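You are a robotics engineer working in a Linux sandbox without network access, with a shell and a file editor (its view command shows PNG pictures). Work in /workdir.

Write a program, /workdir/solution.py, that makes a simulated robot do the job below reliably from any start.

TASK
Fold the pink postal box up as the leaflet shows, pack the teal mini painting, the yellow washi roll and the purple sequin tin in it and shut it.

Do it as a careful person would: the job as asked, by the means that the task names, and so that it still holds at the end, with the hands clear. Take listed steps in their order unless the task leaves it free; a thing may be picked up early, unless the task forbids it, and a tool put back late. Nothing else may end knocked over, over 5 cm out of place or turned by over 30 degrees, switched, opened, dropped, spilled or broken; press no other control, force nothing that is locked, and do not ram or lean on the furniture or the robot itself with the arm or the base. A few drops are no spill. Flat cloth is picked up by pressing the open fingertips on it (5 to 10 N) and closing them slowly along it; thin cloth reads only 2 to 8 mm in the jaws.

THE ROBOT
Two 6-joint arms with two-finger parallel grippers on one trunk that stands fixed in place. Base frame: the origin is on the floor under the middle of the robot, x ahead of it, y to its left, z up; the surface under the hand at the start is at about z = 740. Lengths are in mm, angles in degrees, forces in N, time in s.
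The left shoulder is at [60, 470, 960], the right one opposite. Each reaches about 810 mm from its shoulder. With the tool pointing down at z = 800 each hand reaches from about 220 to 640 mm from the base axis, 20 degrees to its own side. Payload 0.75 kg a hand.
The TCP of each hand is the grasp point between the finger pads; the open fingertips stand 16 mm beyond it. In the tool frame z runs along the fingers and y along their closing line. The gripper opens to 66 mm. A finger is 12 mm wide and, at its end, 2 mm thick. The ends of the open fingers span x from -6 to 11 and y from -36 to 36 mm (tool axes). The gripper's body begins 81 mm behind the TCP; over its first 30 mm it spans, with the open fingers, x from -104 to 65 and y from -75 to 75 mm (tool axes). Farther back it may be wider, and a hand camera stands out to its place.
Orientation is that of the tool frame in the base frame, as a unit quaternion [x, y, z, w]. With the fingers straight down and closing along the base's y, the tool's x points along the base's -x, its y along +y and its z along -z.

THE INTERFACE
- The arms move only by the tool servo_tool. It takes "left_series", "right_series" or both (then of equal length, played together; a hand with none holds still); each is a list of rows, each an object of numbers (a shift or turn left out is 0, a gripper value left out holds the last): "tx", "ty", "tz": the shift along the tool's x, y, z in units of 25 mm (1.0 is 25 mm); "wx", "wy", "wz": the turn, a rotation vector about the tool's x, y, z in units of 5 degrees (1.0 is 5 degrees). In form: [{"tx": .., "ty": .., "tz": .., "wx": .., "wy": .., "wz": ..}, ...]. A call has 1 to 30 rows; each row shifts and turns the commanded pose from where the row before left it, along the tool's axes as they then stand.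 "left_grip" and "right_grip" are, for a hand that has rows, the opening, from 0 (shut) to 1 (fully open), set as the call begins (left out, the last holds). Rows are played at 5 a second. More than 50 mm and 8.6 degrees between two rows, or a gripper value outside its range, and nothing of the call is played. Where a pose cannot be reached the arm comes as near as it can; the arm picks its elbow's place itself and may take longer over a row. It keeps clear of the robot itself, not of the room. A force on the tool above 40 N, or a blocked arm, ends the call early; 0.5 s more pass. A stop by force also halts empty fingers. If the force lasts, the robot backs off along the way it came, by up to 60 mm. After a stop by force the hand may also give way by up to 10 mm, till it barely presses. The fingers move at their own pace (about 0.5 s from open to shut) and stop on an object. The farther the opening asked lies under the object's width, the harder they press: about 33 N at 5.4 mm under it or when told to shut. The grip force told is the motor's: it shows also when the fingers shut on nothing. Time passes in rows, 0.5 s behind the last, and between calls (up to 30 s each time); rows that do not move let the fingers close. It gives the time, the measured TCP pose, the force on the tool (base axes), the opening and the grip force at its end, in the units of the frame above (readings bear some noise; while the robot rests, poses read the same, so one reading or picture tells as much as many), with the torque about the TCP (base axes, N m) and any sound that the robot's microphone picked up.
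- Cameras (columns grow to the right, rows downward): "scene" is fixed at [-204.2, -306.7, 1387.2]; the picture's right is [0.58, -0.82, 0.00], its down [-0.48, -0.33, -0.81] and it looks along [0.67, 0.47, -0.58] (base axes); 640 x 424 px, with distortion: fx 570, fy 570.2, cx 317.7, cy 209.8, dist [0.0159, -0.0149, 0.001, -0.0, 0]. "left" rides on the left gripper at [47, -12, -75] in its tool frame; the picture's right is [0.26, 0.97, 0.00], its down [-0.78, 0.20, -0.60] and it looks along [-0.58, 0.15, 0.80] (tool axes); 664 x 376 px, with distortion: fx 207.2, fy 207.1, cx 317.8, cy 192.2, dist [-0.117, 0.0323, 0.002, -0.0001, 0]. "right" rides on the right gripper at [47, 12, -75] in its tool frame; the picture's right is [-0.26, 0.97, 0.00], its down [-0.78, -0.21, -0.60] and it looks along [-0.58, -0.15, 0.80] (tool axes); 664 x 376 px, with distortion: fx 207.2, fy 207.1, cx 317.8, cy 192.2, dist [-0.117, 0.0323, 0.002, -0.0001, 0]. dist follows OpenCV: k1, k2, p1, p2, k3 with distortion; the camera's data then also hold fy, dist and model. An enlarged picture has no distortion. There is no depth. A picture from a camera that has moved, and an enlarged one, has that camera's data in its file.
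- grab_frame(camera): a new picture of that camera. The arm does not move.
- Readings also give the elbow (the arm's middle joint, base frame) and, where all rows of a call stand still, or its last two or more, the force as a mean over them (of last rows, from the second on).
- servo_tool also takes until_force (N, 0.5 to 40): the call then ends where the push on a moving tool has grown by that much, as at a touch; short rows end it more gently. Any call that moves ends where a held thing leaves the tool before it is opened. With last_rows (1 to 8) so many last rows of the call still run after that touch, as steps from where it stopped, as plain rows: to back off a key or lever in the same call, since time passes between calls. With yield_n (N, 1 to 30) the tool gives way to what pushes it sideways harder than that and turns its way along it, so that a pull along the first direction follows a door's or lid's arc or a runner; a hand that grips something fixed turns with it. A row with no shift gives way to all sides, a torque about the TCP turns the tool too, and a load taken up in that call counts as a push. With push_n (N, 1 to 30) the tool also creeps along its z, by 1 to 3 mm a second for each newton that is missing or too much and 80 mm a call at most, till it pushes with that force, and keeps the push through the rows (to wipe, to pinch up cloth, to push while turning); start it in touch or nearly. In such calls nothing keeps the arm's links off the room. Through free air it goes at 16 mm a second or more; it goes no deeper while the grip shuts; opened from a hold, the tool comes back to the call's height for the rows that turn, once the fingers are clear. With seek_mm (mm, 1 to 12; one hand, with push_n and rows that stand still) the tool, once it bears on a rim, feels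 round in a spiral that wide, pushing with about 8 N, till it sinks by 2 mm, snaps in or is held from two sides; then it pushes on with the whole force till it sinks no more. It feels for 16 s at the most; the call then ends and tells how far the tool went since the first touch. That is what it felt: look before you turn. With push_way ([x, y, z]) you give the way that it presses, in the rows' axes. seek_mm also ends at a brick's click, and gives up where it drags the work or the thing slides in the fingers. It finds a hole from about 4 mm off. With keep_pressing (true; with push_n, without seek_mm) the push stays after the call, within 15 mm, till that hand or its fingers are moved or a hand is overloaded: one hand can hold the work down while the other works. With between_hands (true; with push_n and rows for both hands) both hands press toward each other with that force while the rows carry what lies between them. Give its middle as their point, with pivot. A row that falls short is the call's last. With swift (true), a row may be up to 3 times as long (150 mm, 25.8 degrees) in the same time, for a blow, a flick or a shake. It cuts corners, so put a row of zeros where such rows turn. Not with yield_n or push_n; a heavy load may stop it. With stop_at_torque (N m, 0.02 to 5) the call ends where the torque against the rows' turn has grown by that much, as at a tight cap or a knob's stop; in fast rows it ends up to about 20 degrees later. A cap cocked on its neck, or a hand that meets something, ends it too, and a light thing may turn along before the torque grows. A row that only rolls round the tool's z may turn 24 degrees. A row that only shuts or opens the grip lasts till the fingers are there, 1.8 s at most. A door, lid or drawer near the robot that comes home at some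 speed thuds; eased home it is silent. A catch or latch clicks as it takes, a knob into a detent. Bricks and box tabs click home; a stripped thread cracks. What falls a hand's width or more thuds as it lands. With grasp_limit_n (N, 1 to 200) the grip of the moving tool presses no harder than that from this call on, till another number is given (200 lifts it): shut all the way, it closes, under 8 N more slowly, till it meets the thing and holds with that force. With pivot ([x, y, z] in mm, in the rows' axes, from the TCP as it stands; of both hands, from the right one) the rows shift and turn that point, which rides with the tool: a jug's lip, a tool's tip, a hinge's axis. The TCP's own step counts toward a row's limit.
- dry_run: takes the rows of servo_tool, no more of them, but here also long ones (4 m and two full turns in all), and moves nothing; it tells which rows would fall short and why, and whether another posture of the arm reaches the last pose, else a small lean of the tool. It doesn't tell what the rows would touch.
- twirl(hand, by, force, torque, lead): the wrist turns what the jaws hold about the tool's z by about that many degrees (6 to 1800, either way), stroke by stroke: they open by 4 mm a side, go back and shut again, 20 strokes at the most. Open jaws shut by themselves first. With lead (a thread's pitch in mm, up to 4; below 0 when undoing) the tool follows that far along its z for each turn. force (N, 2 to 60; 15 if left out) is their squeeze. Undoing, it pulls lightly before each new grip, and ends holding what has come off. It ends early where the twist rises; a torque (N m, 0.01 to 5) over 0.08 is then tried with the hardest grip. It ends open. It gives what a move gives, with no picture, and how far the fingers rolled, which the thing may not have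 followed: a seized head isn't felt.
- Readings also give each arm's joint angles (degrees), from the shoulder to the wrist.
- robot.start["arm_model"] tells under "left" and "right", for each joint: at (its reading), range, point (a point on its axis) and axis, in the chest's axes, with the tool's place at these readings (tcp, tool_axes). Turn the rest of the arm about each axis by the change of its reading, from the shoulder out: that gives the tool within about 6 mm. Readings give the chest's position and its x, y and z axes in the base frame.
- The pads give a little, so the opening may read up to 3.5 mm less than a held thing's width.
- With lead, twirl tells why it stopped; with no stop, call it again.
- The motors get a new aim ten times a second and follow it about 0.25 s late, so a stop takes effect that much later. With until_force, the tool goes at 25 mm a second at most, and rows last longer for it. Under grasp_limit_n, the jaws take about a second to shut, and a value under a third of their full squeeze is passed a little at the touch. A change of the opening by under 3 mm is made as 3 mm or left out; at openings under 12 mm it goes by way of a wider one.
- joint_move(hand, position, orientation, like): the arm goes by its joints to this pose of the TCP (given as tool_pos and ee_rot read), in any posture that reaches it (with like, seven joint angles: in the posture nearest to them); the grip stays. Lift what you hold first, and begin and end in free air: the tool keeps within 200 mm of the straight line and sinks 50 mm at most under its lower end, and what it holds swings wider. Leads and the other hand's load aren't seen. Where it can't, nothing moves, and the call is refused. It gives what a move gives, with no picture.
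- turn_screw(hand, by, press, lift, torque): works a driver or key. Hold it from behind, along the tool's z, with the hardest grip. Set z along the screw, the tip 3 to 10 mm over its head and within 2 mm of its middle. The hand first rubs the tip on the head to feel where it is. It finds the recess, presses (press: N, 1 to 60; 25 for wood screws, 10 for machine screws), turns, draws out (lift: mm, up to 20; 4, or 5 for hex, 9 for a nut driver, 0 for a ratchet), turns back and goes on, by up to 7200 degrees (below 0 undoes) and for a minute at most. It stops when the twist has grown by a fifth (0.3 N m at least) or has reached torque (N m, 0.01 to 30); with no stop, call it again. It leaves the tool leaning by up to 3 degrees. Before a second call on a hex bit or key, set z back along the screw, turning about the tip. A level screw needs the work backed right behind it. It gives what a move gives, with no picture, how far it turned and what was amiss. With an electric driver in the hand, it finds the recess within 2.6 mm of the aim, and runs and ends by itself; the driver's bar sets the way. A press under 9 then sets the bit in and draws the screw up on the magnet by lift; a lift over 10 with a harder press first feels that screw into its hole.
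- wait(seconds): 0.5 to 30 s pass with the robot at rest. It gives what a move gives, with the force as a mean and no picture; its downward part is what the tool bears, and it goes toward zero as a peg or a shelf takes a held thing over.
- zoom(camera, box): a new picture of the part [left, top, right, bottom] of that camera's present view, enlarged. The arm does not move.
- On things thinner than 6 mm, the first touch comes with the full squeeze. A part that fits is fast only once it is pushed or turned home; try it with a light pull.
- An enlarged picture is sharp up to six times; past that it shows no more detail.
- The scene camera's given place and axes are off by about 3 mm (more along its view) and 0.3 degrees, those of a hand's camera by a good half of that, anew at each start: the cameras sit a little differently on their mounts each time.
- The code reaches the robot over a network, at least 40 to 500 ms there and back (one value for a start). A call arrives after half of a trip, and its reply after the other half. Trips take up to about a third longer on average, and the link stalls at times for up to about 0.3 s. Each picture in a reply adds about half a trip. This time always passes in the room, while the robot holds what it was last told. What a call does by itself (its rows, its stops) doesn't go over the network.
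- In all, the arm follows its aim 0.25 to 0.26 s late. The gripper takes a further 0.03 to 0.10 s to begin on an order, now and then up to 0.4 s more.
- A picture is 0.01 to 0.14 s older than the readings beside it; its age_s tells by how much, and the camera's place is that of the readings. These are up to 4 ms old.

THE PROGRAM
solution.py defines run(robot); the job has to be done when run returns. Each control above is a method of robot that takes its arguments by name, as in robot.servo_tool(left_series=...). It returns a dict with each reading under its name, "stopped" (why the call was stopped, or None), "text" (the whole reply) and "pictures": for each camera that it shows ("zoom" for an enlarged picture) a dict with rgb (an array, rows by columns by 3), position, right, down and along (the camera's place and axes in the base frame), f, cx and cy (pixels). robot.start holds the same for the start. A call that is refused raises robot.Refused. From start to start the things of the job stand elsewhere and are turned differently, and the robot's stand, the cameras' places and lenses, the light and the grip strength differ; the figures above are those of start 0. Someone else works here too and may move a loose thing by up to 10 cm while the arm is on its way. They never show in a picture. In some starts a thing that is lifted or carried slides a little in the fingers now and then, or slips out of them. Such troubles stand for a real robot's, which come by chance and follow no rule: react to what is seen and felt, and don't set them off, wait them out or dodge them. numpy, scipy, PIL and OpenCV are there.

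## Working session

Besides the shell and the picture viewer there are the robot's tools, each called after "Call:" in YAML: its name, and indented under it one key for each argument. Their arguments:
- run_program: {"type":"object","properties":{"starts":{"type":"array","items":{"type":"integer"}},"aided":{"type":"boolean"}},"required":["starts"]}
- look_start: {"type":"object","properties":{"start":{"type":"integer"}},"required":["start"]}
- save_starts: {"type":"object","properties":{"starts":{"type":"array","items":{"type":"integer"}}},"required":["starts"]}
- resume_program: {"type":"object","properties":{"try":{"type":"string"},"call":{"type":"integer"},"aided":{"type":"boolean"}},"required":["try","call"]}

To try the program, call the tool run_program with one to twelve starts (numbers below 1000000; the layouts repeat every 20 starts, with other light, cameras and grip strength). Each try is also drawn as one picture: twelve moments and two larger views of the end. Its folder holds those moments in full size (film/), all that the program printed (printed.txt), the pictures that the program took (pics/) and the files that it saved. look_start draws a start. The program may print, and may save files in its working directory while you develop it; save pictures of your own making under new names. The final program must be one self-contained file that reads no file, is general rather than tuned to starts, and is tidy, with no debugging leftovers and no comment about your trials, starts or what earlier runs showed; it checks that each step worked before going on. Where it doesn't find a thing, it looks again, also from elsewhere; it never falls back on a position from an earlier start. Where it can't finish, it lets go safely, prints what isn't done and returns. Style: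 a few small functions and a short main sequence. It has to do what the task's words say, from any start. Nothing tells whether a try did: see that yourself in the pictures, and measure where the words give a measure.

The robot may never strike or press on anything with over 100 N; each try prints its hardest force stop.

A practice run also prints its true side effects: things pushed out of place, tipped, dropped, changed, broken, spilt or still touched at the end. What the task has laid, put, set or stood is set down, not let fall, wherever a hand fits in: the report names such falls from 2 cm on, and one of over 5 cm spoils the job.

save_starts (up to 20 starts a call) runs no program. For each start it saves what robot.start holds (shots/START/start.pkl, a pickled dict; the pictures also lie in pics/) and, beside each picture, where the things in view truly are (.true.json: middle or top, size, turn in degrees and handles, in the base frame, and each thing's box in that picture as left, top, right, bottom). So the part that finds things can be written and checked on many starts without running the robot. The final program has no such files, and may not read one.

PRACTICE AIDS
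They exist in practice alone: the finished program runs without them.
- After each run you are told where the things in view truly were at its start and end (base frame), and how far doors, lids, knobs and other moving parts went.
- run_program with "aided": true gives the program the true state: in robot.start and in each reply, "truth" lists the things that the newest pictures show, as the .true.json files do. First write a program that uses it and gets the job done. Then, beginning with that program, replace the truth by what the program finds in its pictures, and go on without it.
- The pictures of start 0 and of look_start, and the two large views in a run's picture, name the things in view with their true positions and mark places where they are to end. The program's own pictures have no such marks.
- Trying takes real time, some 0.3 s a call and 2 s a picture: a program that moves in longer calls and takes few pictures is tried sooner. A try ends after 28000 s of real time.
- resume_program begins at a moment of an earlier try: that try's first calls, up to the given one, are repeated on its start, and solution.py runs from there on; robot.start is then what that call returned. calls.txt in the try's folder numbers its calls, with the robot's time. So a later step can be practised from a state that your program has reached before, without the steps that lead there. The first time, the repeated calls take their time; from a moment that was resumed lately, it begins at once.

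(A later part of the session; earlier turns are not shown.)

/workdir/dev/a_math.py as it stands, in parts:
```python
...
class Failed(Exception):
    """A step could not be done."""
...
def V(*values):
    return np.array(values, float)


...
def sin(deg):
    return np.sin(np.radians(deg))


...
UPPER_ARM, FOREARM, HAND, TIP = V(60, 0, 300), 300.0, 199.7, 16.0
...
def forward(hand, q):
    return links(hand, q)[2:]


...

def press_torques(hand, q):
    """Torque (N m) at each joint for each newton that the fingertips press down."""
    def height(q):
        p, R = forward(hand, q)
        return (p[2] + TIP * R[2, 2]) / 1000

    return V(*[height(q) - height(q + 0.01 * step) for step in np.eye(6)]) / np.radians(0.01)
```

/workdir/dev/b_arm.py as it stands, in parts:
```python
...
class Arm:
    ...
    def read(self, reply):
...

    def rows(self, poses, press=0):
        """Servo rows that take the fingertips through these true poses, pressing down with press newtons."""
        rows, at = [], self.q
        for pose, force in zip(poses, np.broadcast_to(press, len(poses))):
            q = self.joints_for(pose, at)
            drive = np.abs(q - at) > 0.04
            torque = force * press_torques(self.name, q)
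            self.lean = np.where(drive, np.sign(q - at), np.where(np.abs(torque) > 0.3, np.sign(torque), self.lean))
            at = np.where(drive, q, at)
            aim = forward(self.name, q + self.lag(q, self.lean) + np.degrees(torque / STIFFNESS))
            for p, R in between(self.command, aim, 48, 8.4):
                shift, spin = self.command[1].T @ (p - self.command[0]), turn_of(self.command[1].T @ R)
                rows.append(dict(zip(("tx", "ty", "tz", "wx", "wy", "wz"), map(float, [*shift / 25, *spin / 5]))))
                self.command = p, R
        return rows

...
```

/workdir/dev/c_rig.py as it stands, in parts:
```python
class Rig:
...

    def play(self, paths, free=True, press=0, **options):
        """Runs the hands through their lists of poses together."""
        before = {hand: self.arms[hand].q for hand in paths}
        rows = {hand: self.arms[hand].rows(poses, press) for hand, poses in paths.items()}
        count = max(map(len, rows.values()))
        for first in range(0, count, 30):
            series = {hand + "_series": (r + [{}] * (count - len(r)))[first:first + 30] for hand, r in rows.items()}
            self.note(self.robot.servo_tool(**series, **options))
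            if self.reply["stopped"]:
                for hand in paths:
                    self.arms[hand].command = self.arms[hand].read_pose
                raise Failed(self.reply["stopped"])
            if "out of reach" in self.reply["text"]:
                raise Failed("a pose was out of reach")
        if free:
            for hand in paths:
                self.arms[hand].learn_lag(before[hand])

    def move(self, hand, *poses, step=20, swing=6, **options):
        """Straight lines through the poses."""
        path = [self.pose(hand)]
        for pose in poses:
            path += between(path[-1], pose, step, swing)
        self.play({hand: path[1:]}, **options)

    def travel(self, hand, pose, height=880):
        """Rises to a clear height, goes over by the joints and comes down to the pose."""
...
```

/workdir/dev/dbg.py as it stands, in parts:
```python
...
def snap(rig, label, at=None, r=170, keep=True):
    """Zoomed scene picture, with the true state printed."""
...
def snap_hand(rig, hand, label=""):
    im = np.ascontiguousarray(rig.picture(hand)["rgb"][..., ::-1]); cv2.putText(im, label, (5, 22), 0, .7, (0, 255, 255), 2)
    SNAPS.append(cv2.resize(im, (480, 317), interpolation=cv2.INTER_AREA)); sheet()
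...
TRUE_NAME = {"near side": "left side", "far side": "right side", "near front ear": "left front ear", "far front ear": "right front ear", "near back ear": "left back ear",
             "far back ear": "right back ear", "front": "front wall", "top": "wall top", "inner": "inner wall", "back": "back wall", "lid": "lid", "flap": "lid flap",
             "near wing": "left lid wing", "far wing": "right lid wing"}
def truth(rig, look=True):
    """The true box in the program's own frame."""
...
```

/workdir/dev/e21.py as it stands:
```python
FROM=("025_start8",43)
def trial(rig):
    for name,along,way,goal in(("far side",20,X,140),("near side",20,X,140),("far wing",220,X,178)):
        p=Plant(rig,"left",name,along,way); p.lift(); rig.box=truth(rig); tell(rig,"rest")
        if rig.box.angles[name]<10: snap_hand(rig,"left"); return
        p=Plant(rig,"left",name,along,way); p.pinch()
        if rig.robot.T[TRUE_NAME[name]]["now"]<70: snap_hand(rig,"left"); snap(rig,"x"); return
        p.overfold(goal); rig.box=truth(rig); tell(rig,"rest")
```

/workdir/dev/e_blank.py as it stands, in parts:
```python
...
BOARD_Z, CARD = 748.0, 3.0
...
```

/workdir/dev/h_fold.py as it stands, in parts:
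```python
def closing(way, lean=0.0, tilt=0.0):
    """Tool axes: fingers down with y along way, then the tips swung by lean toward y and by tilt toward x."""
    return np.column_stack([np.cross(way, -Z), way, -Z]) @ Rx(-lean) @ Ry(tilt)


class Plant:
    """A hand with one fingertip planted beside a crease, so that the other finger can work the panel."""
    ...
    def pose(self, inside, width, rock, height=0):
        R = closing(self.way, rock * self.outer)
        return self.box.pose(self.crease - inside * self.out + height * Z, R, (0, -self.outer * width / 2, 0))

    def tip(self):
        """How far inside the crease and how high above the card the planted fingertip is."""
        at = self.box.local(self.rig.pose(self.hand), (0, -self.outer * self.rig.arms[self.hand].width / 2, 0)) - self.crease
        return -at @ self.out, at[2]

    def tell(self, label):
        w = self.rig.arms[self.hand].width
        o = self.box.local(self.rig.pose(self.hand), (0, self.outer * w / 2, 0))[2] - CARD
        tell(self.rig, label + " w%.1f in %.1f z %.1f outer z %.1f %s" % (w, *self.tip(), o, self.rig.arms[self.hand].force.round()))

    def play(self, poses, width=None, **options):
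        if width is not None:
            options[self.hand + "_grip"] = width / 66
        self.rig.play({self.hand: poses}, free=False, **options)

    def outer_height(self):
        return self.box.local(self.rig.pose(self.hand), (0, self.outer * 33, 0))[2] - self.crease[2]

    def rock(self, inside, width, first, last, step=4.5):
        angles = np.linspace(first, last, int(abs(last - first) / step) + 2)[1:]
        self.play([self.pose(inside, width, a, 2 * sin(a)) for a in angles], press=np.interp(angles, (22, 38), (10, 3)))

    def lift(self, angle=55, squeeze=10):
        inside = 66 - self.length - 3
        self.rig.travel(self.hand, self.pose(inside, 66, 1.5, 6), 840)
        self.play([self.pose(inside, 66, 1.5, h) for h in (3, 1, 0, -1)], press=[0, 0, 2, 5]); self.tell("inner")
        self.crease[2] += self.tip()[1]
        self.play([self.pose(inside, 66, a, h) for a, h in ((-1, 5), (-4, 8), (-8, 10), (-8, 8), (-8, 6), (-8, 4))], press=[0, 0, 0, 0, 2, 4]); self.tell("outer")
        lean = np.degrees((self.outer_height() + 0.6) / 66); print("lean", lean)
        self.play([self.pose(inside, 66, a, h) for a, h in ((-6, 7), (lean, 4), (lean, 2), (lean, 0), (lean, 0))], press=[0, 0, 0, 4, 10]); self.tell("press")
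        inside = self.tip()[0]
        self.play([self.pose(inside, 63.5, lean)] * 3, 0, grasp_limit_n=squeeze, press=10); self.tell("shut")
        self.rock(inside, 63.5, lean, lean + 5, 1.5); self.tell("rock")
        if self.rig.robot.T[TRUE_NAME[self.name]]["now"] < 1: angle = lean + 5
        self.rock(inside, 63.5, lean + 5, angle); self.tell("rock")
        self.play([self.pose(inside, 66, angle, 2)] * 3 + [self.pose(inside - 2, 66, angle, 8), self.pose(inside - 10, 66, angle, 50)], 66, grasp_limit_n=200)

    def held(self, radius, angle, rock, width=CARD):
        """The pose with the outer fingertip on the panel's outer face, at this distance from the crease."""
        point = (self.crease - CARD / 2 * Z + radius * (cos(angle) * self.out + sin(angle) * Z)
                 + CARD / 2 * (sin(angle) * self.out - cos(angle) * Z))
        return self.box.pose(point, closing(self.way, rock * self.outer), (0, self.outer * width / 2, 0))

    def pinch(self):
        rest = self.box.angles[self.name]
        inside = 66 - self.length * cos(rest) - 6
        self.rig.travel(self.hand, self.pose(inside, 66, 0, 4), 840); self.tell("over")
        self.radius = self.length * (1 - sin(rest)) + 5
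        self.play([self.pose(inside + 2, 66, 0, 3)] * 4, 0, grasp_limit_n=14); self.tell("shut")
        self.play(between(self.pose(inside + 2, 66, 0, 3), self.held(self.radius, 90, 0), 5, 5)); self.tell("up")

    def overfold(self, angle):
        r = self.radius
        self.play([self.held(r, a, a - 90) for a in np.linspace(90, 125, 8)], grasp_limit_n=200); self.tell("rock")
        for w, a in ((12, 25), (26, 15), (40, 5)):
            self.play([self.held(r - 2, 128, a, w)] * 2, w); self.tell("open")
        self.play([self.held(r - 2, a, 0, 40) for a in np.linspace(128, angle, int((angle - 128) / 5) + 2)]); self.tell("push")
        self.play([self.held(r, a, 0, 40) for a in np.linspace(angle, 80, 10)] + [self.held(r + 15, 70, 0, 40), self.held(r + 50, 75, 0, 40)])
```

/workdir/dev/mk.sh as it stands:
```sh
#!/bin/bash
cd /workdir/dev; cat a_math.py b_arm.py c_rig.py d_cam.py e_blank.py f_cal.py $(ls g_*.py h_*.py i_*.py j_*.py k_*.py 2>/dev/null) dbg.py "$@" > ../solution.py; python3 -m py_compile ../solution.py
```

Call:
resume_program:
  try: "025_start8"
  call: 43
  aided: true

```text
start 8: the program ran to its end; ended at 98 s after 10 calls; force stops 0; side effects: none; picture: runs/034_start8/film.png
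truly, at the start (base frame, mm): pink postal box middle [405.0, 254.0, 749.0], turned 0.0 degrees; teal mini painting middle [356.0, -155.0, 756.0], turned -39.0 degrees; pink postal box inside top [405.0, 256.0, 751.0], turned 0.0 degrees; yellow washi roll middle [383.0, -64.0, 756.0], turned -38.0 degrees; purple sequin tin middle [522.0, -116.0, 756.0], turned -164.0 degrees; pink postal box left side middle [299.0, 254.0, 749.0], turned to -0.0 degrees (shut 90.0, open 0.0); parcel project board middle [390.0, 261.0, 744.0], turned -90.0 degrees; pink postal box left front ear middle [300.0, 161.0, 749.0], turned to -0.0 degrees (shut 90.0, open 0.0); pink postal box front wall middle [406.0, 153.0, 749.0], turned to -0.0 degrees (shut 90.0, open 0.0); pink postal box wall top middle [406.0, 114.0, 749.0], turned to 0.0 degrees (shut 90.0, open 0.0); pink postal box inner wall middle [407.0, 76.0, 749.0], turned to 0.0 degrees (shut 90.0, open 0.0); pink postal box left back ear middle [298.0, 346.0, 749.0], turned to 0.0 degrees (shut 90.0, open 0.0); pink postal box back wall middle [405.0, 356.0, 749.0], turned to -0.0 degrees (shut 90.0, open 0.0); pink postal box right side middle [512.0, 255.0, 749.0], turned to -0.0 degrees (shut 90.0, open 0.0); pink postal box right front ear middle [513.0, 163.0, 749.0], turned to -0.0 degrees (shut 90.0, open 0.0); pink postal box right back ear middle [511.0, 348.0, 749.0], turned to 0.0 degrees (shut 90.0, open 0.0)
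truly, at the end (base frame, mm): pink postal box middle [405.0, 255.0, 750.0], turned 1.0 degrees; teal mini painting middle [356.0, -155.0, 756.0], turned -39.0 degrees; yellow washi roll middle [383.0, -64.0, 756.0], turned -38.0 degrees; purple sequin tin middle [522.0, -116.0, 756.0], turned -164.0 degrees; pink postal box right side middle [512.0, 256.0, 753.0], turned to 5.1 degrees (shut 90.0, open 0.0); pink postal box right back ear middle [511.0, 348.0, 753.0], turned to 0.0 degrees (shut 90.0, open 0.0); pink postal box right front ear middle [513.0, 163.0, 753.0], turned to 0.0 degrees (shut 90.0, open 0.0); parcel project board middle [390.0, 261.0, 744.0], turned -90.0 degrees; pink postal box back wall middle [405.0, 357.0, 750.0], turned to 0.0 degrees (shut 90.0, open 0.0); pink postal box front wall middle [406.0, 153.0, 750.0], turned to 0.0 degrees (shut 90.0, open 0.0); pink postal box right lid wing middle [495.0, 457.0, 750.0], turned to 0.2 degrees (shut 90.0, open 0.0); pink postal box wall top middle [407.0, 115.0, 750.0], turned to 0.0 degrees (shut 90.0, open 0.0); pink postal box left side middle [299.0, 254.0, 750.0], turned to -0.0 degrees (shut 90.0, open 0.0); pink postal box lid middle [404.0, 453.0, 750.0], turned to -0.0 degrees (shut 90.0, open 0.0); pink postal box left back ear middle [298.0, 347.0, 750.0], turned to 0.0 degrees (shut 90.0, open 0.0); pink postal box inner wall middle [407.0, 77.0, 750.0], turned to 0.0 degrees (shut 90.0, open 0.0)
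truly, parts that move: pink postal box left side turns from 90 (shut) to 0 (open) degrees: -0 at the start, -0 to -0 on the way, -0 at the end; pink postal box left front ear turns from 90 (shut) to 0 (open) degrees: -0 at the start, -0 to -0 on the way, -0 at the end; pink postal box front wall turns from 90 (shut) to 0 (open) degrees: -0 at the start, -0 to -0 on the way, 0 at the end; pink postal box wall top turns from 90 (shut) to 0 (open) degrees: 0 at the start, 0 to 0 on the way, 0 at the end; pink postal box inner wall turns from 90 (shut) to 0 (open) degrees: 0 at the start, 0 to 0 on the way, 0 at the end; pink postal box left back ear turns from 90 (shut) to 0 (open) degrees: 0 at the start, 0 to 0 on the way, 0 at the end; pink postal box back wall turns from 90 (shut) to 0 (open) degrees: -0 at the start, -0 to -0 on the way, 0 at the end; pink postal box right side turns from 90 (shut) to 0 (open) degrees: -0 at the start, -0 to 5.1 on the way, 5.1 at the end
[45] inner w65.9 in -5.6 z -0.7 outer z 1.0 [ 6. -4. 12.] | 405 254 749 y0 t0 | 
[46] outer w65.4 in -7.6 z 5.5 outer z -3.7 [ 9. -3. 15.] | 405 254 749 y0 t0 | 
lean -2.1343035613253636
[47] press w65.9 in -6.3 z -0.4 outer z -3.3 [ 7. -3. 20.] | 405 255 749 y0 t0 | 
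[48] shut w61.9 in -6.2 z -0.3 outer z -3.4 [13. -6. 16.] | 405 255 749 y0 t0 | 
[49] rock w61.9 in -6.4 z 0.4 outer z 2.8 [14. -6. 11.] | 405 255 749 y0 t0 | Rf=5
[50] rock w34.8 in -9.5 z 6.5 outer z 33.9 [ 5. -2.  4.] | 405 255 749 y0 t0 | Rf=5
[52] rest | 405 255 750 y1 t0 | Rf=5
END call 53 real 23 s
```

```bash
cd /workdir/dev; python3 - <<'E'
s=open('h_fold.py').read()
a=s.index("        self.rock(inside, 63.5, lean, lean + 5"); b=s.index("        self.play([self.pose(inside, 66, angle, 2)]")
s=s[:a]+'''        w = self.rig.arms[self.hand].width
        for a, b in ((lean, 3), (3, 8), (8, 20), (20, 35), (35, angle)):
            self.rock(inside, w, a, b, 1.3); self.tell("rock")
            if self.rig.arms[self.hand].width < 57: snap_hand(self.rig, self.hand); snap(self.rig, "lost", at=(110,20,0), r=70); raise Failed("lost")
            if b==3: snap_hand(self.rig, self.hand); snap(self.rig, "3", at=(110,20,0), r=70)
'''+s[b:]
open('h_fold.py','w').write(s)
E
./mk.sh e21.py
```

```text
(no output)
```

Call:
resume_program:
  try: "025_start8"
  call: 43
  aided: true

```text
start 8: the program ran to its end; ended at 102 s after 14 calls; force stops 0; side effects: none; picture: runs/035_start8/film.png
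truly, at the start (base frame, mm): pink postal box middle [405.0, 254.0, 749.0], turned 0.0 degrees; teal mini painting middle [356.0, -155.0, 756.0], turned -39.0 degrees; pink postal box inside top [405.0, 256.0, 751.0], turned 0.0 degrees; yellow washi roll middle [383.0, -64.0, 756.0], turned -38.0 degrees; purple sequin tin middle [522.0, -116.0, 756.0], turned -164.0 degrees; pink postal box left side middle [299.0, 254.0, 749.0], turned to -0.0 degrees (shut 90.0, open 0.0); parcel project board middle [390.0, 261.0, 744.0], turned -90.0 degrees; pink postal box left front ear middle [300.0, 161.0, 749.0], turned to -0.0 degrees (shut 90.0, open 0.0); pink postal box front wall middle [406.0, 153.0, 749.0], turned to -0.0 degrees (shut 90.0, open 0.0); pink postal box wall top middle [406.0, 114.0, 749.0], turned to 0.0 degrees (shut 90.0, open 0.0); pink postal box inner wall middle [407.0, 76.0, 749.0], turned to 0.0 degrees (shut 90.0, open 0.0); pink postal box left back ear middle [298.0, 346.0, 749.0], turned to 0.0 degrees (shut 90.0, open 0.0); pink postal box back wall middle [405.0, 356.0, 749.0], turned to -0.0 degrees (shut 90.0, open 0.0); pink postal box right side middle [512.0, 255.0, 749.0], turned to -0.0 degrees (shut 90.0, open 0.0); pink postal box right front ear middle [513.0, 163.0, 749.0], turned to -0.0 degrees (shut 90.0, open 0.0); pink postal box right back ear middle [511.0, 348.0, 749.0], turned to 0.0 degrees (shut 90.0, open 0.0)
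truly, at the end (base frame, mm): pink postal box middle [407.0, 254.0, 750.0], turned 1.0 degrees; teal mini painting middle [356.0, -155.0, 756.0], turned -39.0 degrees; pink postal box inside top [407.0, 256.0, 751.0], turned 1.0 degrees; yellow washi roll middle [383.0, -64.0, 756.0], turned -38.0 degrees; purple sequin tin middle [522.0, -116.0, 756.0], turned -164.0 degrees; pink postal box right side middle [513.0, 255.0, 753.0], turned to 6.4 degrees (shut 90.0, open 0.0); pink postal box right back ear middle [512.0, 348.0, 753.0], turned to 0.0 degrees (shut 90.0, open 0.0); parcel project board middle [390.0, 261.0, 744.0], turned -90.0 degrees; pink postal box right front ear middle [514.0, 163.0, 753.0], turned to 0.0 degrees (shut 90.0, open 0.0); pink postal box back wall middle [406.0, 356.0, 750.0], turned to 0.0 degrees (shut 90.0, open 0.0); pink postal box front wall middle [408.0, 153.0, 750.0], turned to 0.0 degrees (shut 90.0, open 0.0); pink postal box right lid wing middle [497.0, 457.0, 750.0], turned to 0.1 degrees (shut 90.0, open 0.0); pink postal box wall top middle [408.0, 114.0, 750.0], turned to -0.0 degrees (shut 90.0, open 0.0); pink postal box left side middle [300.0, 254.0, 750.0], turned to -0.0 degrees (shut 90.0, open 0.0); pink postal box lid middle [405.0, 453.0, 750.0], turned to -0.0 degrees (shut 90.0, open 0.0); pink postal box left back ear middle [299.0, 346.0, 750.0], turned to 0.0 degrees (shut 90.0, open 0.0)
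truly, parts that move: pink postal box left side turns from 90 (shut) to 0 (open) degrees: -0 at the start, -0 to -0 on the way, -0 at the end; pink postal box left front ear turns from 90 (shut) to 0 (open) degrees: -0 at the start, -0 to -0 on the way, -0 at the end; pink postal box front wall turns from 90 (shut) to 0 (open) degrees: -0 at the start, -0 to -0 on the way, 0 at the end; pink postal box wall top turns from 90 (shut) to 0 (open) degrees: 0 at the start, 0 to 0 on the way, -0 at the end; pink postal box inner wall turns from 90 (shut) to 0 (open) degrees: 0 at the start, 0 to 0 on the way, -0 at the end; pink postal box left back ear turns from 90 (shut) to 0 (open) degrees: 0 at the start, 0 to 0 on the way, 0 at the end; pink postal box back wall turns from 90 (shut) to 0 (open) degrees: -0 at the start, -0 to -0 on the way, 0 at the end; pink postal box right side turns from 90 (shut) to 0 (open) degrees: -0 at the start, -0 to 22 on the way, 6.4 at the end
[45] inner w65.9 in -5.5 z -0.7 outer z 0.9 [ 1. -2. 12.] | 405 254 749 y0 t0 | 
[46] outer w65.7 in -6.8 z 5.8 outer z -3.6 [ 2. -1. 11.] | 405 254 749 y0 t0 | 
lean -2.0534076776726566
[47] press w65.9 in -6.0 z -0.4 outer z -3.4 [14. -6. 20.] | 405 254 749 y0 t0 | 
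[48] shut w62.3 in -6.0 z -0.5 outer z -3.2 [ 8. -3. 20.] | 405 254 749 y0 t0 | 
[49] rock w62.3 in -6.1 z 0.5 outer z 3.3 [17. -6.  9.] | 405 255 749 y0 t0 | Rf=5
[52] 3 | 405 255 749 y0 t0 | Rf=5
[53] rock w62.3 in -5.9 z 1.0 outer z 9.0 [16. -7. 10.] | 405 255 749 y0 t0 | Rf=10
[54] rock w62.3 in -5.3 z 2.4 outer z 23.1 [12. -6. 10.] | 405 255 749 y0 t0 | Rf=22
[55] rock w23.2 in -17.6 z 7.8 outer z 20.3 [ 6. -3. -4.] | 407 254 750 y1 t0 | Rf=6
[57] lost | 407 254 750 y1 t0 | Rf=6
    try: trial(rig)
         ~~~~~^^^^^
  File "solution.py", line 791, in trial
    p=Plant(rig,"left",name,along,way); p.lift(); rig.box=truth(rig); tell(rig,"rest")
                                        ~~~~~~^^
  File "solution.py", line 651, in lift
    if self.rig.arms[self.hand].width < 57: snap_hand(self.rig, self.hand); snap(self.rig, "lost", at=(110,20,0), r=70); raise Failed("lost")
                                                                                                                         ^^^^^^^^^^^^^^^^^^^^
<run_path>.Failed: lost

END call 57 real 33 s
```

View /workdir/runs/035_start8/sheet.png

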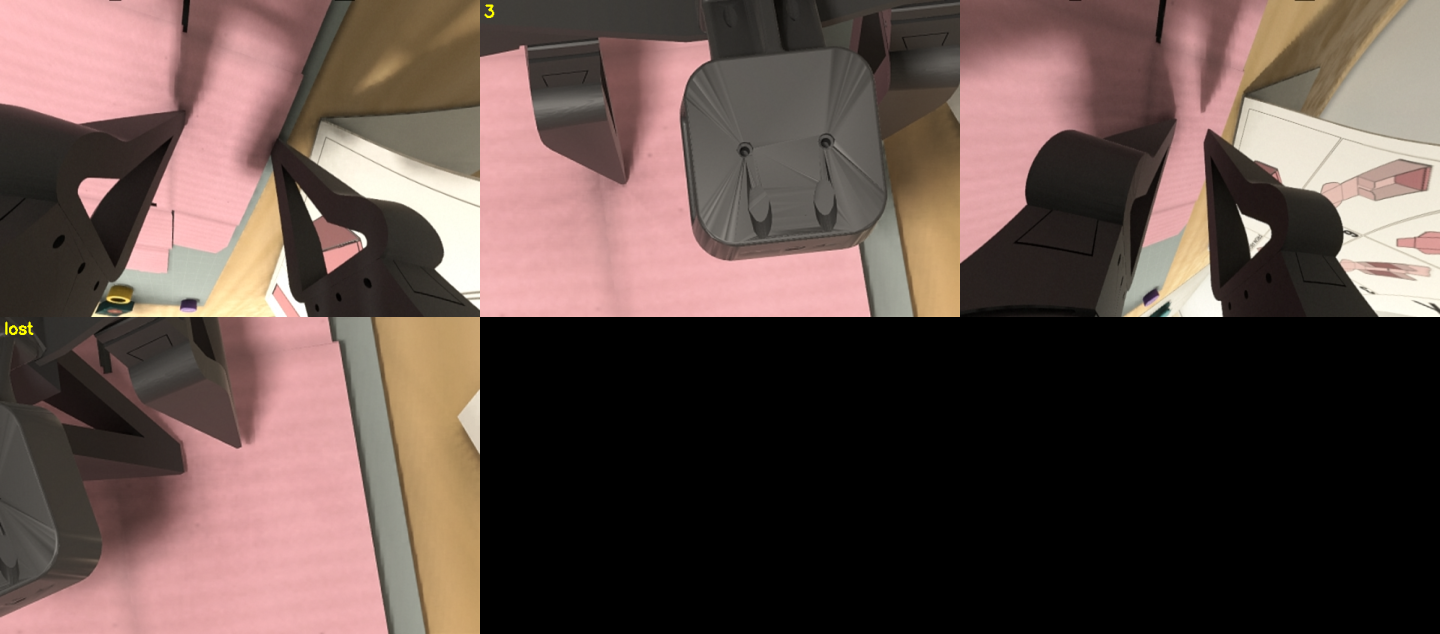

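```bash
cd /workdir/dev; python3 - <<'E'
s=open('h_fold.py').read()
a=s.index("        for a, b in ((lean, 3)"); b=s.index("    def held")
s=s[:a]+'''        for a, b, step in ((lean, 8, 1.5), (8, 30, 2.5), (30, angle, 2.5)):
            self.rock(inside, w, a, b, step); self.tell("rock")
            if self.rig.arms[self.hand].width < 55: raise Failed("lost")
        self.play([self.pose(0, 66, angle, 3)] * 2 + [self.pose(0, 66, a, 3) for a in np.linspace(angle, 0, 10)], 66, grasp_limit_n=200)

'''+s[b:]
s=s.replace("(22, 38), (10, 3)","(30, 45), (10, 7)").replace("squeeze=10","squeeze=6").replace("2 * sin(a)) for a in angles","max(2, -inside) * sin(a)) for a in angles")
s=s.replace('''self.rig.travel(self.hand, self.pose(inside, 66, 0, 4), 840); self.tell("over")''','''self.rig.move(self.hand, self.pose(inside, 66, 0, 4)); self.tell("over")''')
open('h_fold.py','w').write(s)
E
./mk.sh e21.py
```

```text
(no output)
```

Call:
resume_program:
  try: "025_start8"
  call: 43
  aided: true

```text
start 8: the program ran to its end; ended at 98 s after 7 calls; force stops 0; side effects: none; picture: runs/036_start8/film.png
truly, at the start (base frame, mm): pink postal box middle [405.0, 254.0, 749.0], turned 0.0 degrees; teal mini painting middle [356.0, -155.0, 756.0], turned -39.0 degrees; pink postal box inside top [405.0, 256.0, 751.0], turned 0.0 degrees; yellow washi roll middle [383.0, -64.0, 756.0], turned -38.0 degrees; purple sequin tin middle [522.0, -116.0, 756.0], turned -164.0 degrees; pink postal box left side middle [299.0, 254.0, 749.0], turned to -0.0 degrees (shut 90.0, open 0.0); parcel project board middle [390.0, 261.0, 744.0], turned -90.0 degrees; pink postal box left front ear middle [300.0, 161.0, 749.0], turned to -0.0 degrees (shut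 90.0, open 0.0); pink postal box front wall middle [406.0, 153.0, 749.0], turned to -0.0 degrees (shut 90.0, open 0.0); pink postal box wall top middle [406.0, 114.0, 749.0], turned to 0.0 degrees (shut 90.0, open 0.0); pink postal box inner wall middle [407.0, 76.0, 749.0], turned to 0.0 degrees (shut 90.0, open 0.0); pink postal box left back ear middle [298.0, 346.0, 749.0], turned to 0.0 degrees (shut 90.0, open 0.0); pink postal box back wall middle [405.0, 356.0, 749.0], turned to -0.0 degrees (shut 90.0, open 0.0); pink postal box right side middle [512.0, 255.0, 749.0], turned to -0.0 degrees (shut 90.0, open 0.0); pink postal box right front ear middle [513.0, 163.0, 749.0], turned to -0.0 degrees (shut 90.0, open 0.0); pink postal box right back ear middle [511.0, 348.0, 749.0], turned to 0.0 degrees (shut 90.0, open 0.0)
truly, at the end (base frame, mm): pink postal box middle [405.0, 255.0, 749.0], turned 0.0 degrees; teal mini painting middle [356.0, -155.0, 756.0], turned -39.0 degrees; pink postal box inside top [405.0, 256.0, 751.0], turned 0.0 degrees; yellow washi roll middle [383.0, -64.0, 756.0], turned -38.0 degrees; purple sequin tin middle [522.0, -116.0, 756.0], turned -164.0 degrees; pink postal box right side middle [512.0, 256.0, 752.0], turned to 4.2 degrees (shut 90.0, open 0.0); pink postal box right back ear middle [511.0, 348.0, 752.0], turned to 0.0 degrees (shut 90.0, open 0.0); parcel project board middle [390.0, 261.0, 744.0], turned -90.0 degrees; pink postal box right front ear middle [512.0, 163.0, 752.0], turned to 0.0 degrees (shut 90.0, open 0.0); pink postal box back wall middle [404.0, 356.0, 749.0], turned to -0.0 degrees (shut 90.0, open 0.0); pink postal box front wall middle [406.0, 153.0, 749.0], turned to 0.0 degrees (shut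 90.0, open 0.0); pink postal box right lid wing middle [495.0, 457.0, 750.0], turned to 0.1 degrees (shut 90.0, open 0.0); pink postal box wall top middle [406.0, 114.0, 749.0], turned to -0.0 degrees (shut 90.0, open 0.0); pink postal box left side middle [299.0, 254.0, 749.0], turned to -0.0 degrees (shut 90.0, open 0.0); pink postal box lid middle [404.0, 453.0, 749.0], turned to -0.0 degrees (shut 90.0, open 0.0); pink postal box left back ear middle [298.0, 346.0, 750.0], turned to 0.0 degrees (shut 90.0, open 0.0)
truly, parts that move: pink postal box left side turns from 90 (shut) to 0 (open) degrees: -0 at the start, -0 to -0 on the way, -0 at the end; pink postal box left front ear turns from 90 (shut) to 0 (open) degrees: -0 at the start, -0 to -0 on the way, -0 at the end; pink postal box front wall turns from 90 (shut) to 0 (open) degrees: -0 at the start, -0 to -0 on the way, 0 at the end; pink postal box wall top turns from 90 (shut) to 0 (open) degrees: 0 at the start, 0 to 0 on the way, -0 at the end; pink postal box inner wall turns from 90 (shut) to 0 (open) degrees: 0 at the start, 0 to 0 on the way, -0 at the end; pink postal box left back ear turns from 90 (shut) to 0 (open) degrees: 0 at the start, 0 to 0 on the way, 0 at the end; pink postal box back wall turns from 90 (shut) to 0 (open) degrees: -0 at the start, -0 to -0 on the way, -0 at the end; pink postal box right side turns from 90 (shut) to 0 (open) degrees: -0 at the start, -0 to 9.8 on the way, 4.2 at the end
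[45] inner w65.9 in -5.8 z -0.9 outer z 0.8 [ 1. -1. 15.] | 405 254 749 y0 t0 | 
[46] outer w65.7 in -7.1 z 6.2 outer z -3.6 [ 5. -2. 12.] | 405 254 749 y0 t0 | 
lean -1.7860476063626392
[47] press w65.9 in -6.1 z -0.1 outer z -3.0 [13. -6. 21.] | 405 254 749 y0 t0 | 
[48] shut w62.3 in -6.0 z -0.2 outer z -3.0 [ 1. -0. 20.] | 405 255 749 y0 t0 | 
[49] rock w62.3 in -6.0 z 1.4 outer z 9.3 [16. -7.  9.] | 405 255 749 y0 t0 | Rf=10
[50] rock w36.5 in -10.0 z 3.3 outer z 20.1 [ 4. -3.  2.] | 405 255 749 y0 t0 | Rf=4
    try: trial(rig)
         ~~~~~^^^^^
  File "solution.py", line 790, in trial
    p=Plant(rig,"left",name,along,way); p.lift(); rig.box=truth(rig); tell(rig,"rest")
                                        ~~~~~~^^
  File "solution.py", line 651, in lift
    if self.rig.arms[self.hand].width < 55: raise Failed("lost")
                                            ^^^^^^^^^^^^^^^^^^^^
<run_path>.Failed: lost

END call 50 real 19 s
```

```bash
cd /workdir/dev; python3 - <<'E'
s=open('h_fold.py').read()
s=s.replace("((lean, 8, 1.5), (8, 30, 2.5), (30, angle, 2.5))","((lean, 20, 1.3), (20, 30, 1.3), (30, 40, 1.3), (40, angle, 1.3))").replace("(30, 45), (10, 7)","(30, 45), (11, 11)").replace("squeeze=6","squeeze=9")
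s=s.replace('''self.rock(inside, w, a, b, step); self.tell("rock")''','''self.rock(inside, w, a, b, step); self.tell("rock %s"%self.rig.arms[self.hand].q.round())''')
open('h_fold.py','w').write(s)
E
./mk.sh e21.py
```

```text
(no output)
```

Call:
resume_program:
  try: "025_start8"
  call: 43
  aided: true

```text
start 8: the program ran to its end; ended at 97 s after 6 calls; force stops 0; side effects: none; picture: runs/037_start8/film.png
truly, at the start (base frame, mm): pink postal box middle [405.0, 254.0, 749.0], turned 0.0 degrees; teal mini painting middle [356.0, -155.0, 756.0], turned -39.0 degrees; pink postal box inside top [405.0, 256.0, 751.0], turned 0.0 degrees; yellow washi roll middle [383.0, -64.0, 756.0], turned -38.0 degrees; purple sequin tin middle [522.0, -116.0, 756.0], turned -164.0 degrees; pink postal box left side middle [299.0, 254.0, 749.0], turned to -0.0 degrees (shut 90.0, open 0.0); parcel project board middle [390.0, 261.0, 744.0], turned -90.0 degrees; pink postal box left front ear middle [300.0, 161.0, 749.0], turned to -0.0 degrees (shut 90.0, open 0.0); pink postal box front wall middle [406.0, 153.0, 749.0], turned to -0.0 degrees (shut 90.0, open 0.0); pink postal box wall top middle [406.0, 114.0, 749.0], turned to 0.0 degrees (shut 90.0, open 0.0); pink postal box inner wall middle [407.0, 76.0, 749.0], turned to 0.0 degrees (shut 90.0, open 0.0); pink postal box left back ear middle [298.0, 346.0, 749.0], turned to 0.0 degrees (shut 90.0, open 0.0); pink postal box back wall middle [405.0, 356.0, 749.0], turned to -0.0 degrees (shut 90.0, open 0.0); pink postal box right side middle [512.0, 255.0, 749.0], turned to -0.0 degrees (shut 90.0, open 0.0); pink postal box right front ear middle [513.0, 163.0, 749.0],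 turned to -0.0 degrees (shut 90.0, open 0.0); pink postal box right back ear middle [511.0, 348.0, 749.0], turned to 0.0 degrees (shut 90.0, open 0.0)
truly, at the end (base frame, mm): pink postal box middle [406.0, 255.0, 750.0], turned 1.0 degrees; teal mini painting middle [356.0, -155.0, 756.0], turned -39.0 degrees; pink postal box inside top [406.0, 256.0, 751.0], turned 1.0 degrees; yellow washi roll middle [383.0, -64.0, 756.0], turned -38.0 degrees; purple sequin tin middle [522.0, -116.0, 756.0], turned -164.0 degrees; pink postal box right side middle [513.0, 255.0, 749.0], turned to 0.2 degrees (shut 90.0, open 0.0); pink postal box right back ear middle [512.0, 348.0, 749.0], turned to 0.0 degrees (shut 90.0, open 0.0); parcel project board middle [390.0, 261.0, 744.0], turned -90.0 degrees; pink postal box right front ear middle [513.0, 163.0, 749.0], turned to 0.0 degrees (shut 90.0, open 0.0); pink postal box back wall middle [405.0, 356.0, 750.0], turned to 0.0 degrees (shut 90.0, open 0.0); pink postal box front wall middle [407.0, 153.0, 750.0], turned to 0.0 degrees (shut 90.0, open 0.0); pink postal box right lid wing middle [496.0, 457.0, 749.0], turned to 0.2 degrees (shut 90.0, open 0.0); pink postal box wall top middle [407.0, 114.0, 750.0], turned to -0.0 degrees (shut 90.0, open 0.0); pink postal box left side middle [299.0, 254.0, 750.0], turned to -0.0 degrees (shut 90.0, open 0.0); pink postal box lid middle [404.0, 453.0, 750.0], turned to -0.0 degrees (shut 90.0, open 0.0); pink postal box left back ear middle [299.0, 346.0, 750.0], turned to 0.0 degrees (shut 90.0, open 0.0)
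truly, parts that move: pink postal box left side turns from 90 (shut) to 0 (open) degrees: -0 at the start, -0 to -0 on the way, -0 at the end; pink postal box left front ear turns from 90 (shut) to 0 (open) degrees: -0 at the start, -0 to -0 on the way, -0 at the end; pink postal box front wall turns from 90 (shut) to 0 (open) degrees: -0 at the start, -0 to -0 on the way, 0 at the end; pink postal box wall top turns from 90 (shut) to 0 (open) degrees: 0 at the start, 0 to 0 on the way, -0 at the end; pink postal box inner wall turns from 90 (shut) to 0 (open) degrees: 0 at the start, 0 to 0 on the way, -0 at the end; pink postal box left back ear turns from 90 (shut) to 0 (open) degrees: 0 at the start, 0 to 0 on the way, 0 at the end; pink postal box back wall turns from 90 (shut) to 0 (open) degrees: -0 at the start, -0 to -0 on the way, 0 at the end; pink postal box right side turns from 90 (shut) to 0 (open) degrees: -0 at the start, -0 to 0.5 on the way, 0.2 at the end
[45] inner w65.9 in -5.8 z -0.9 outer z 0.8 [ 1. -1. 15.] | 405 254 749 y0 t0 | 
[46] outer w65.7 in -7.1 z 6.2 outer z -3.6 [ 5. -2. 12.] | 405 254 749 y0 t0 | 
lean -1.7860476063626392
[47] press w65.9 in -6.1 z -0.1 outer z -3.0 [13. -6. 21.] | 405 254 749 y0 t0 | 
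[48] shut w62.3 in -6.0 z -0.1 outer z -2.8 [13. -6. 21.] | 405 255 749 y0 t0 | 
[49] rock [-26.  33. 102.  15.  29.  47.] w43.1 in -7.9 z 0.8 outer z 13.9 [ 4. -3.  8.] | 406 255 750 y1 t0 | 
    try: trial(rig)
         ~~~~~^^^^^
  File "solution.py", line 790, in trial
    p=Plant(rig,"left",name,along,way); p.lift(); rig.box=truth(rig); tell(rig,"rest")
                                        ~~~~~~^^
  File "solution.py", line 651, in lift
    if self.rig.arms[self.hand].width < 55: raise Failed("lost")
                                            ^^^^^^^^^^^^^^^^^^^^
<run_path>.Failed: lost

END call 49 real 19 s
```

```bash
cd /workdir/dev; python3 - <<'E'
s=open('a_math.py').read()
s=s[:s.index("def press_torques")]+'''def push_torques(hand, q, force):
    """Torque (N m) at each joint while the fingertips push with this force."""
    def work(q):
        p, R = forward(hand, q)
        return (p + TIP * R[:, 2]) @ force / 1000

    return (V(*[work(q + 0.01 * step) for step in np.eye(6)]) - work(q)) / np.radians(0.01) if any(force) else np.zeros(6)
'''
open('a_math.py','w').write(s)
s=open('b_arm.py').read()
s=s.replace("def rows(self, poses, press=0):","def rows(self, poses, press=0, way=-Z):").replace("force * press_torques(self.name, q)","push_torques(self.name, q, force * way)")
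open('b_arm.py','w').write(s)
s=open('c_rig.py').read()
s=s.replace("press=0, **options)","press=0, way=-Z, **options)").replace(".rows(poses, press)",".rows(poses, press, way)")
open('c_rig.py','w').write(s)
s=open('h_fold.py').read()
a=s.index("    def rock"); b=s.index("    def held")
s=s[:a]+'''    def rock(self, inside, width, first, last, step=4.5):
        angles = np.linspace(first, last, int(abs(last - first) / step) + 2)[1:]
        self.play([self.pose(inside, width, a, 2 * sin(a)) for a in angles], press=np.interp(angles, (20, 38), (9, 3)))

    def edge_pose(self, gap, rock, height):
        """The open hand with the outer fingertip gap outside the flat panel's edge."""
        point = self.crease + (self.length + gap) * self.out + (height - CARD) * Z
        return self.box.pose(point, closing(self.way, rock * self.outer), (0, self.outer * 33, 0))

    def lift(self, angle=55, squeeze=7, lean=-2.0):
        self.rig.travel(self.hand, self.edge_pose(4, -6, 8), 840)
        self.play([self.edge_pose(4, -6, h) for h in (5, 2, 0, -1)], press=[0, 0, 0, 1]); self.tell("outer")
        self.crease[2] += self.outer_height() + CARD
        self.play([self.edge_pose(g, -6, 0) for g in (3, 1.5, 0, -1.5, -3, -4.5, -6)], press=2, way=-Z - 2 * self.out); self.tell("slid")
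        inside = self.tip()[0] + 0.3
        self.play([self.pose(inside, 66, a, h) for a, h in ((-4.5, 2.2), (-3, 0.5), (lean, 0), (lean, 0))], press=[2, 2, 5, 9]); self.tell("press")
        inside = self.tip()[0]
        self.play([self.pose(inside, 65, lean)] * 3, 0, grasp_limit_n=squeeze, press=9); self.tell("shut")
        w = self.rig.arms[self.hand].width
        for a, b, step in ((lean, 10, 2), (10, 30, 3), (30, angle, 3)):
            self.rock(inside, w, a, b, step); self.tell("rock")
            if self.rig.arms[self.hand].width < 55: raise Failed("lost")
        self.play([self.pose(inside, 66, angle, 3)] * 2 + [self.pose(inside - 3, 66, a, 4) for a in np.linspace(angle, 0, 10)], 66, grasp_limit_n=200)

'''+s[b:]
open('h_fold.py','w').write(s)
E
cat > e21.py <<'E'
FROM=("025_start8",43)
def trial(rig):
    for name,along,a2,way,goal in(("far side",78,20,X,140),("near side",78,20,X,140),("far wing",220,220,X,178)):
        p=Plant(rig,"left",name,along,way)
        if along!=a2: p.length=68
        p.lift(); rig.box=truth(rig); tell(rig,"rest")
        p=Plant(rig,"left",name,a2,way); p.pinch()
        if rig.robot.T[TRUE_NAME[name]]["now"]<70: snap_hand(rig,"left"); snap(rig,"x"); return
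        p.overfold(goal); rig.box=truth(rig); tell(rig,"rest")
E
./mk.sh e21.py
```

```text
(no output)
```

Call:
resume_program:
  try: "025_start8"
  call: 43
  aided: true

```text
start 8: the program ran to its end; ended at 109 s after 16 calls; force stops 0; side effects: order box right side is still touched; picture: runs/038_start8/film.png
truly, at the start (base frame, mm): pink postal box middle [405.0, 254.0, 749.0], turned 0.0 degrees; teal mini painting middle [356.0, -155.0, 756.0], turned -39.0 degrees; pink postal box inside top [405.0, 256.0, 751.0], turned 0.0 degrees; yellow washi roll middle [383.0, -64.0, 756.0], turned -38.0 degrees; purple sequin tin middle [522.0, -116.0, 756.0], turned -164.0 degrees; pink postal box left side middle [299.0, 254.0, 749.0], turned to -0.0 degrees (shut 90.0, open 0.0); parcel project board middle [390.0, 261.0, 744.0], turned -90.0 degrees; pink postal box left front ear middle [300.0, 161.0, 749.0], turned to -0.0 degrees (shut 90.0, open 0.0); pink postal box front wall middle [406.0, 153.0, 749.0], turned to -0.0 degrees (shut 90.0, open 0.0); pink postal box wall top middle [406.0, 114.0, 749.0], turned to 0.0 degrees (shut 90.0, open 0.0); pink postal box inner wall middle [407.0, 76.0, 749.0], turned to 0.0 degrees (shut 90.0, open 0.0); pink postal box left back ear middle [298.0, 346.0, 749.0], turned to 0.0 degrees (shut 90.0, open 0.0); pink postal box back wall middle [405.0, 356.0, 749.0], turned to -0.0 degrees (shut 90.0, open 0.0); pink postal box right side middle [512.0, 255.0, 749.0], turned to -0.0 degrees (shut 90.0, open 0.0); pink postal box right front ear middle [513.0, 163.0, 749.0], turned to -0.0 degrees (shut 90.0, open 0.0); pink postal box right back ear middle [511.0, 348.0,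 749.0], turned to 0.0 degrees (shut 90.0, open 0.0)
truly, at the end (base frame, mm): pink postal box middle [377.0, 261.0, 749.0], turned -1.0 degrees; teal mini painting middle [356.0, -155.0, 756.0], turned -39.0 degrees; pink postal box inside top [377.0, 262.0, 751.0], turned -1.0 degrees; yellow washi roll middle [383.0, -64.0, 756.0], turned -38.0 degrees; purple sequin tin middle [522.0, -116.0, 756.0], turned -164.0 degrees; pink postal box right side middle [462.0, 259.0, 782.0], turned to 66.0 degrees (shut 90.0, open 0.0); pink postal box right back ear middle [464.0, 352.0, 782.0], turned to 1.1 degrees (shut 90.0, open 0.0); parcel project board middle [390.0, 261.0, 744.0], turned -90.0 degrees; pink postal box right front ear middle [461.0, 166.0, 781.0], turned to -0.0 degrees (shut 90.0, open 0.0); pink postal box back wall middle [379.0, 362.0, 749.0], turned to 0.0 degrees (shut 90.0, open 0.0); pink postal box front wall middle [375.0, 159.0, 749.0], turned to -0.0 degrees (shut 90.0, open 0.0); pink postal box right lid wing middle [472.0, 460.0, 750.0], turned to 0.0 degrees (shut 90.0, open 0.0); pink postal box wall top middle [374.0, 120.0, 749.0], turned to 0.0 degrees (shut 90.0, open 0.0); pink postal box left side middle [270.0, 263.0, 750.0], turned to 1.1 degrees (shut 90.0, open 0.0); pink postal box lid middle [380.0, 459.0, 749.0], turned to -0.0 degrees (shut 90.0, open 0.0); pink postal box left back ear middle [272.0, 355.0, 750.0], turned to 0.0 degrees (shut 90.0, open 0.0)
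truly, parts that move: pink postal box left side turns from 90 (shut) to 0 (open) degrees: -0 at the start, -0 to 1.3 on the way, 1.1 at the end; pink postal box left front ear turns from 90 (shut) to 0 (open) degrees: -0 at the start, -0 to -0 on the way, -0 at the end; pink postal box front wall turns from 90 (shut) to 0 (open) degrees: -0 at the start, -0 to 0.5 on the way, -0 at the end; pink postal box wall top turns from 90 (shut) to 0 (open) degrees: 0 at the start, 0 to 0 on the way, 0 at the end; pink postal box inner wall turns from 90 (shut) to 0 (open) degrees: 0 at the start, 0 to 0 on the way, 0 at the end; pink postal box left back ear turns from 90 (shut) to 0 (open) degrees: 0 at the start, 0 to 0 on the way, 0 at the end; pink postal box back wall turns from 90 (shut) to 0 (open) degrees: -0 at the start, -0.7 to 0.3 on the way, 0 at the end; pink postal box right side turns from 90 (shut) to 0 (open) degrees: -0 at the start, -0.1 to 66 on the way, 66 at the end
[45] outer w65.5 in -6.6 z 2.6 outer z -3.8 [10. -4. 10.] | 405 254 749 y0 t0 | 
[46] slid w65.9 in 3.3 z 4.0 outer z -3.5 [20. -2.  2.] | 402 254 749 y1 t0 | 
[47] press w65.7 in 3.4 z -1.3 outer z -4.1 [ 4. -1. 14.] | 401 254 749 y1 t0 | 
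[48] shut w64.2 in 2.6 z -1.2 outer z -3.9 [ 8.  0. 13.] | 401 254 749 y1 t0 | 
[49] rock w64.0 in 4.1 z -2.3 outer z 8.0 [18. -4.  5.] | 399 254 749 y1 t0 | Rf=10
[50] rock w63.8 in 5.2 z -1.4 outer z 29.3 [13. -5. -2.] | 398 254 749 y2 t0 | Rf=29
[51] rock w63.6 in 5.4 z 1.1 outer z 52.0 [ 4. -2. 10.] | 398 254 750 y2 t0 | Rf=54 ebf=-2
[53] rest | 403 258 750 y-1 t0 | Rf=23
[54] over w65.9 in -4.2 z 4.2 outer z 4.2 [-16.   6.   2.] | 403 258 750 y-1 t0 | Rf=23
[55] shut w47.1 in -13.9 z 6.4 outer z 7.2 [ 6. -1.  4.] | 403 258 749 y-2 t0 | Rf=26
[56] up w12.7 in 9.9 z 39.6 outer z 39.3 [16. -6. -5.] | 373 261 751 y-1 t1 | Rf=59
[59] x | 375 261 750 y-1 t1 | Rf=63
END call 59 real 43 s
```

```bash
cd /workdir/dev; sed -i 's/self.held(self.radius, 90, 0), 5, 5)); self.tell("up")/self.held(self.radius, 90, 0), 5, 5), grasp_limit_n=200); self.tell("up")/' h_fold.py; ./mk.sh e21.py
```

```text
(no output)
```

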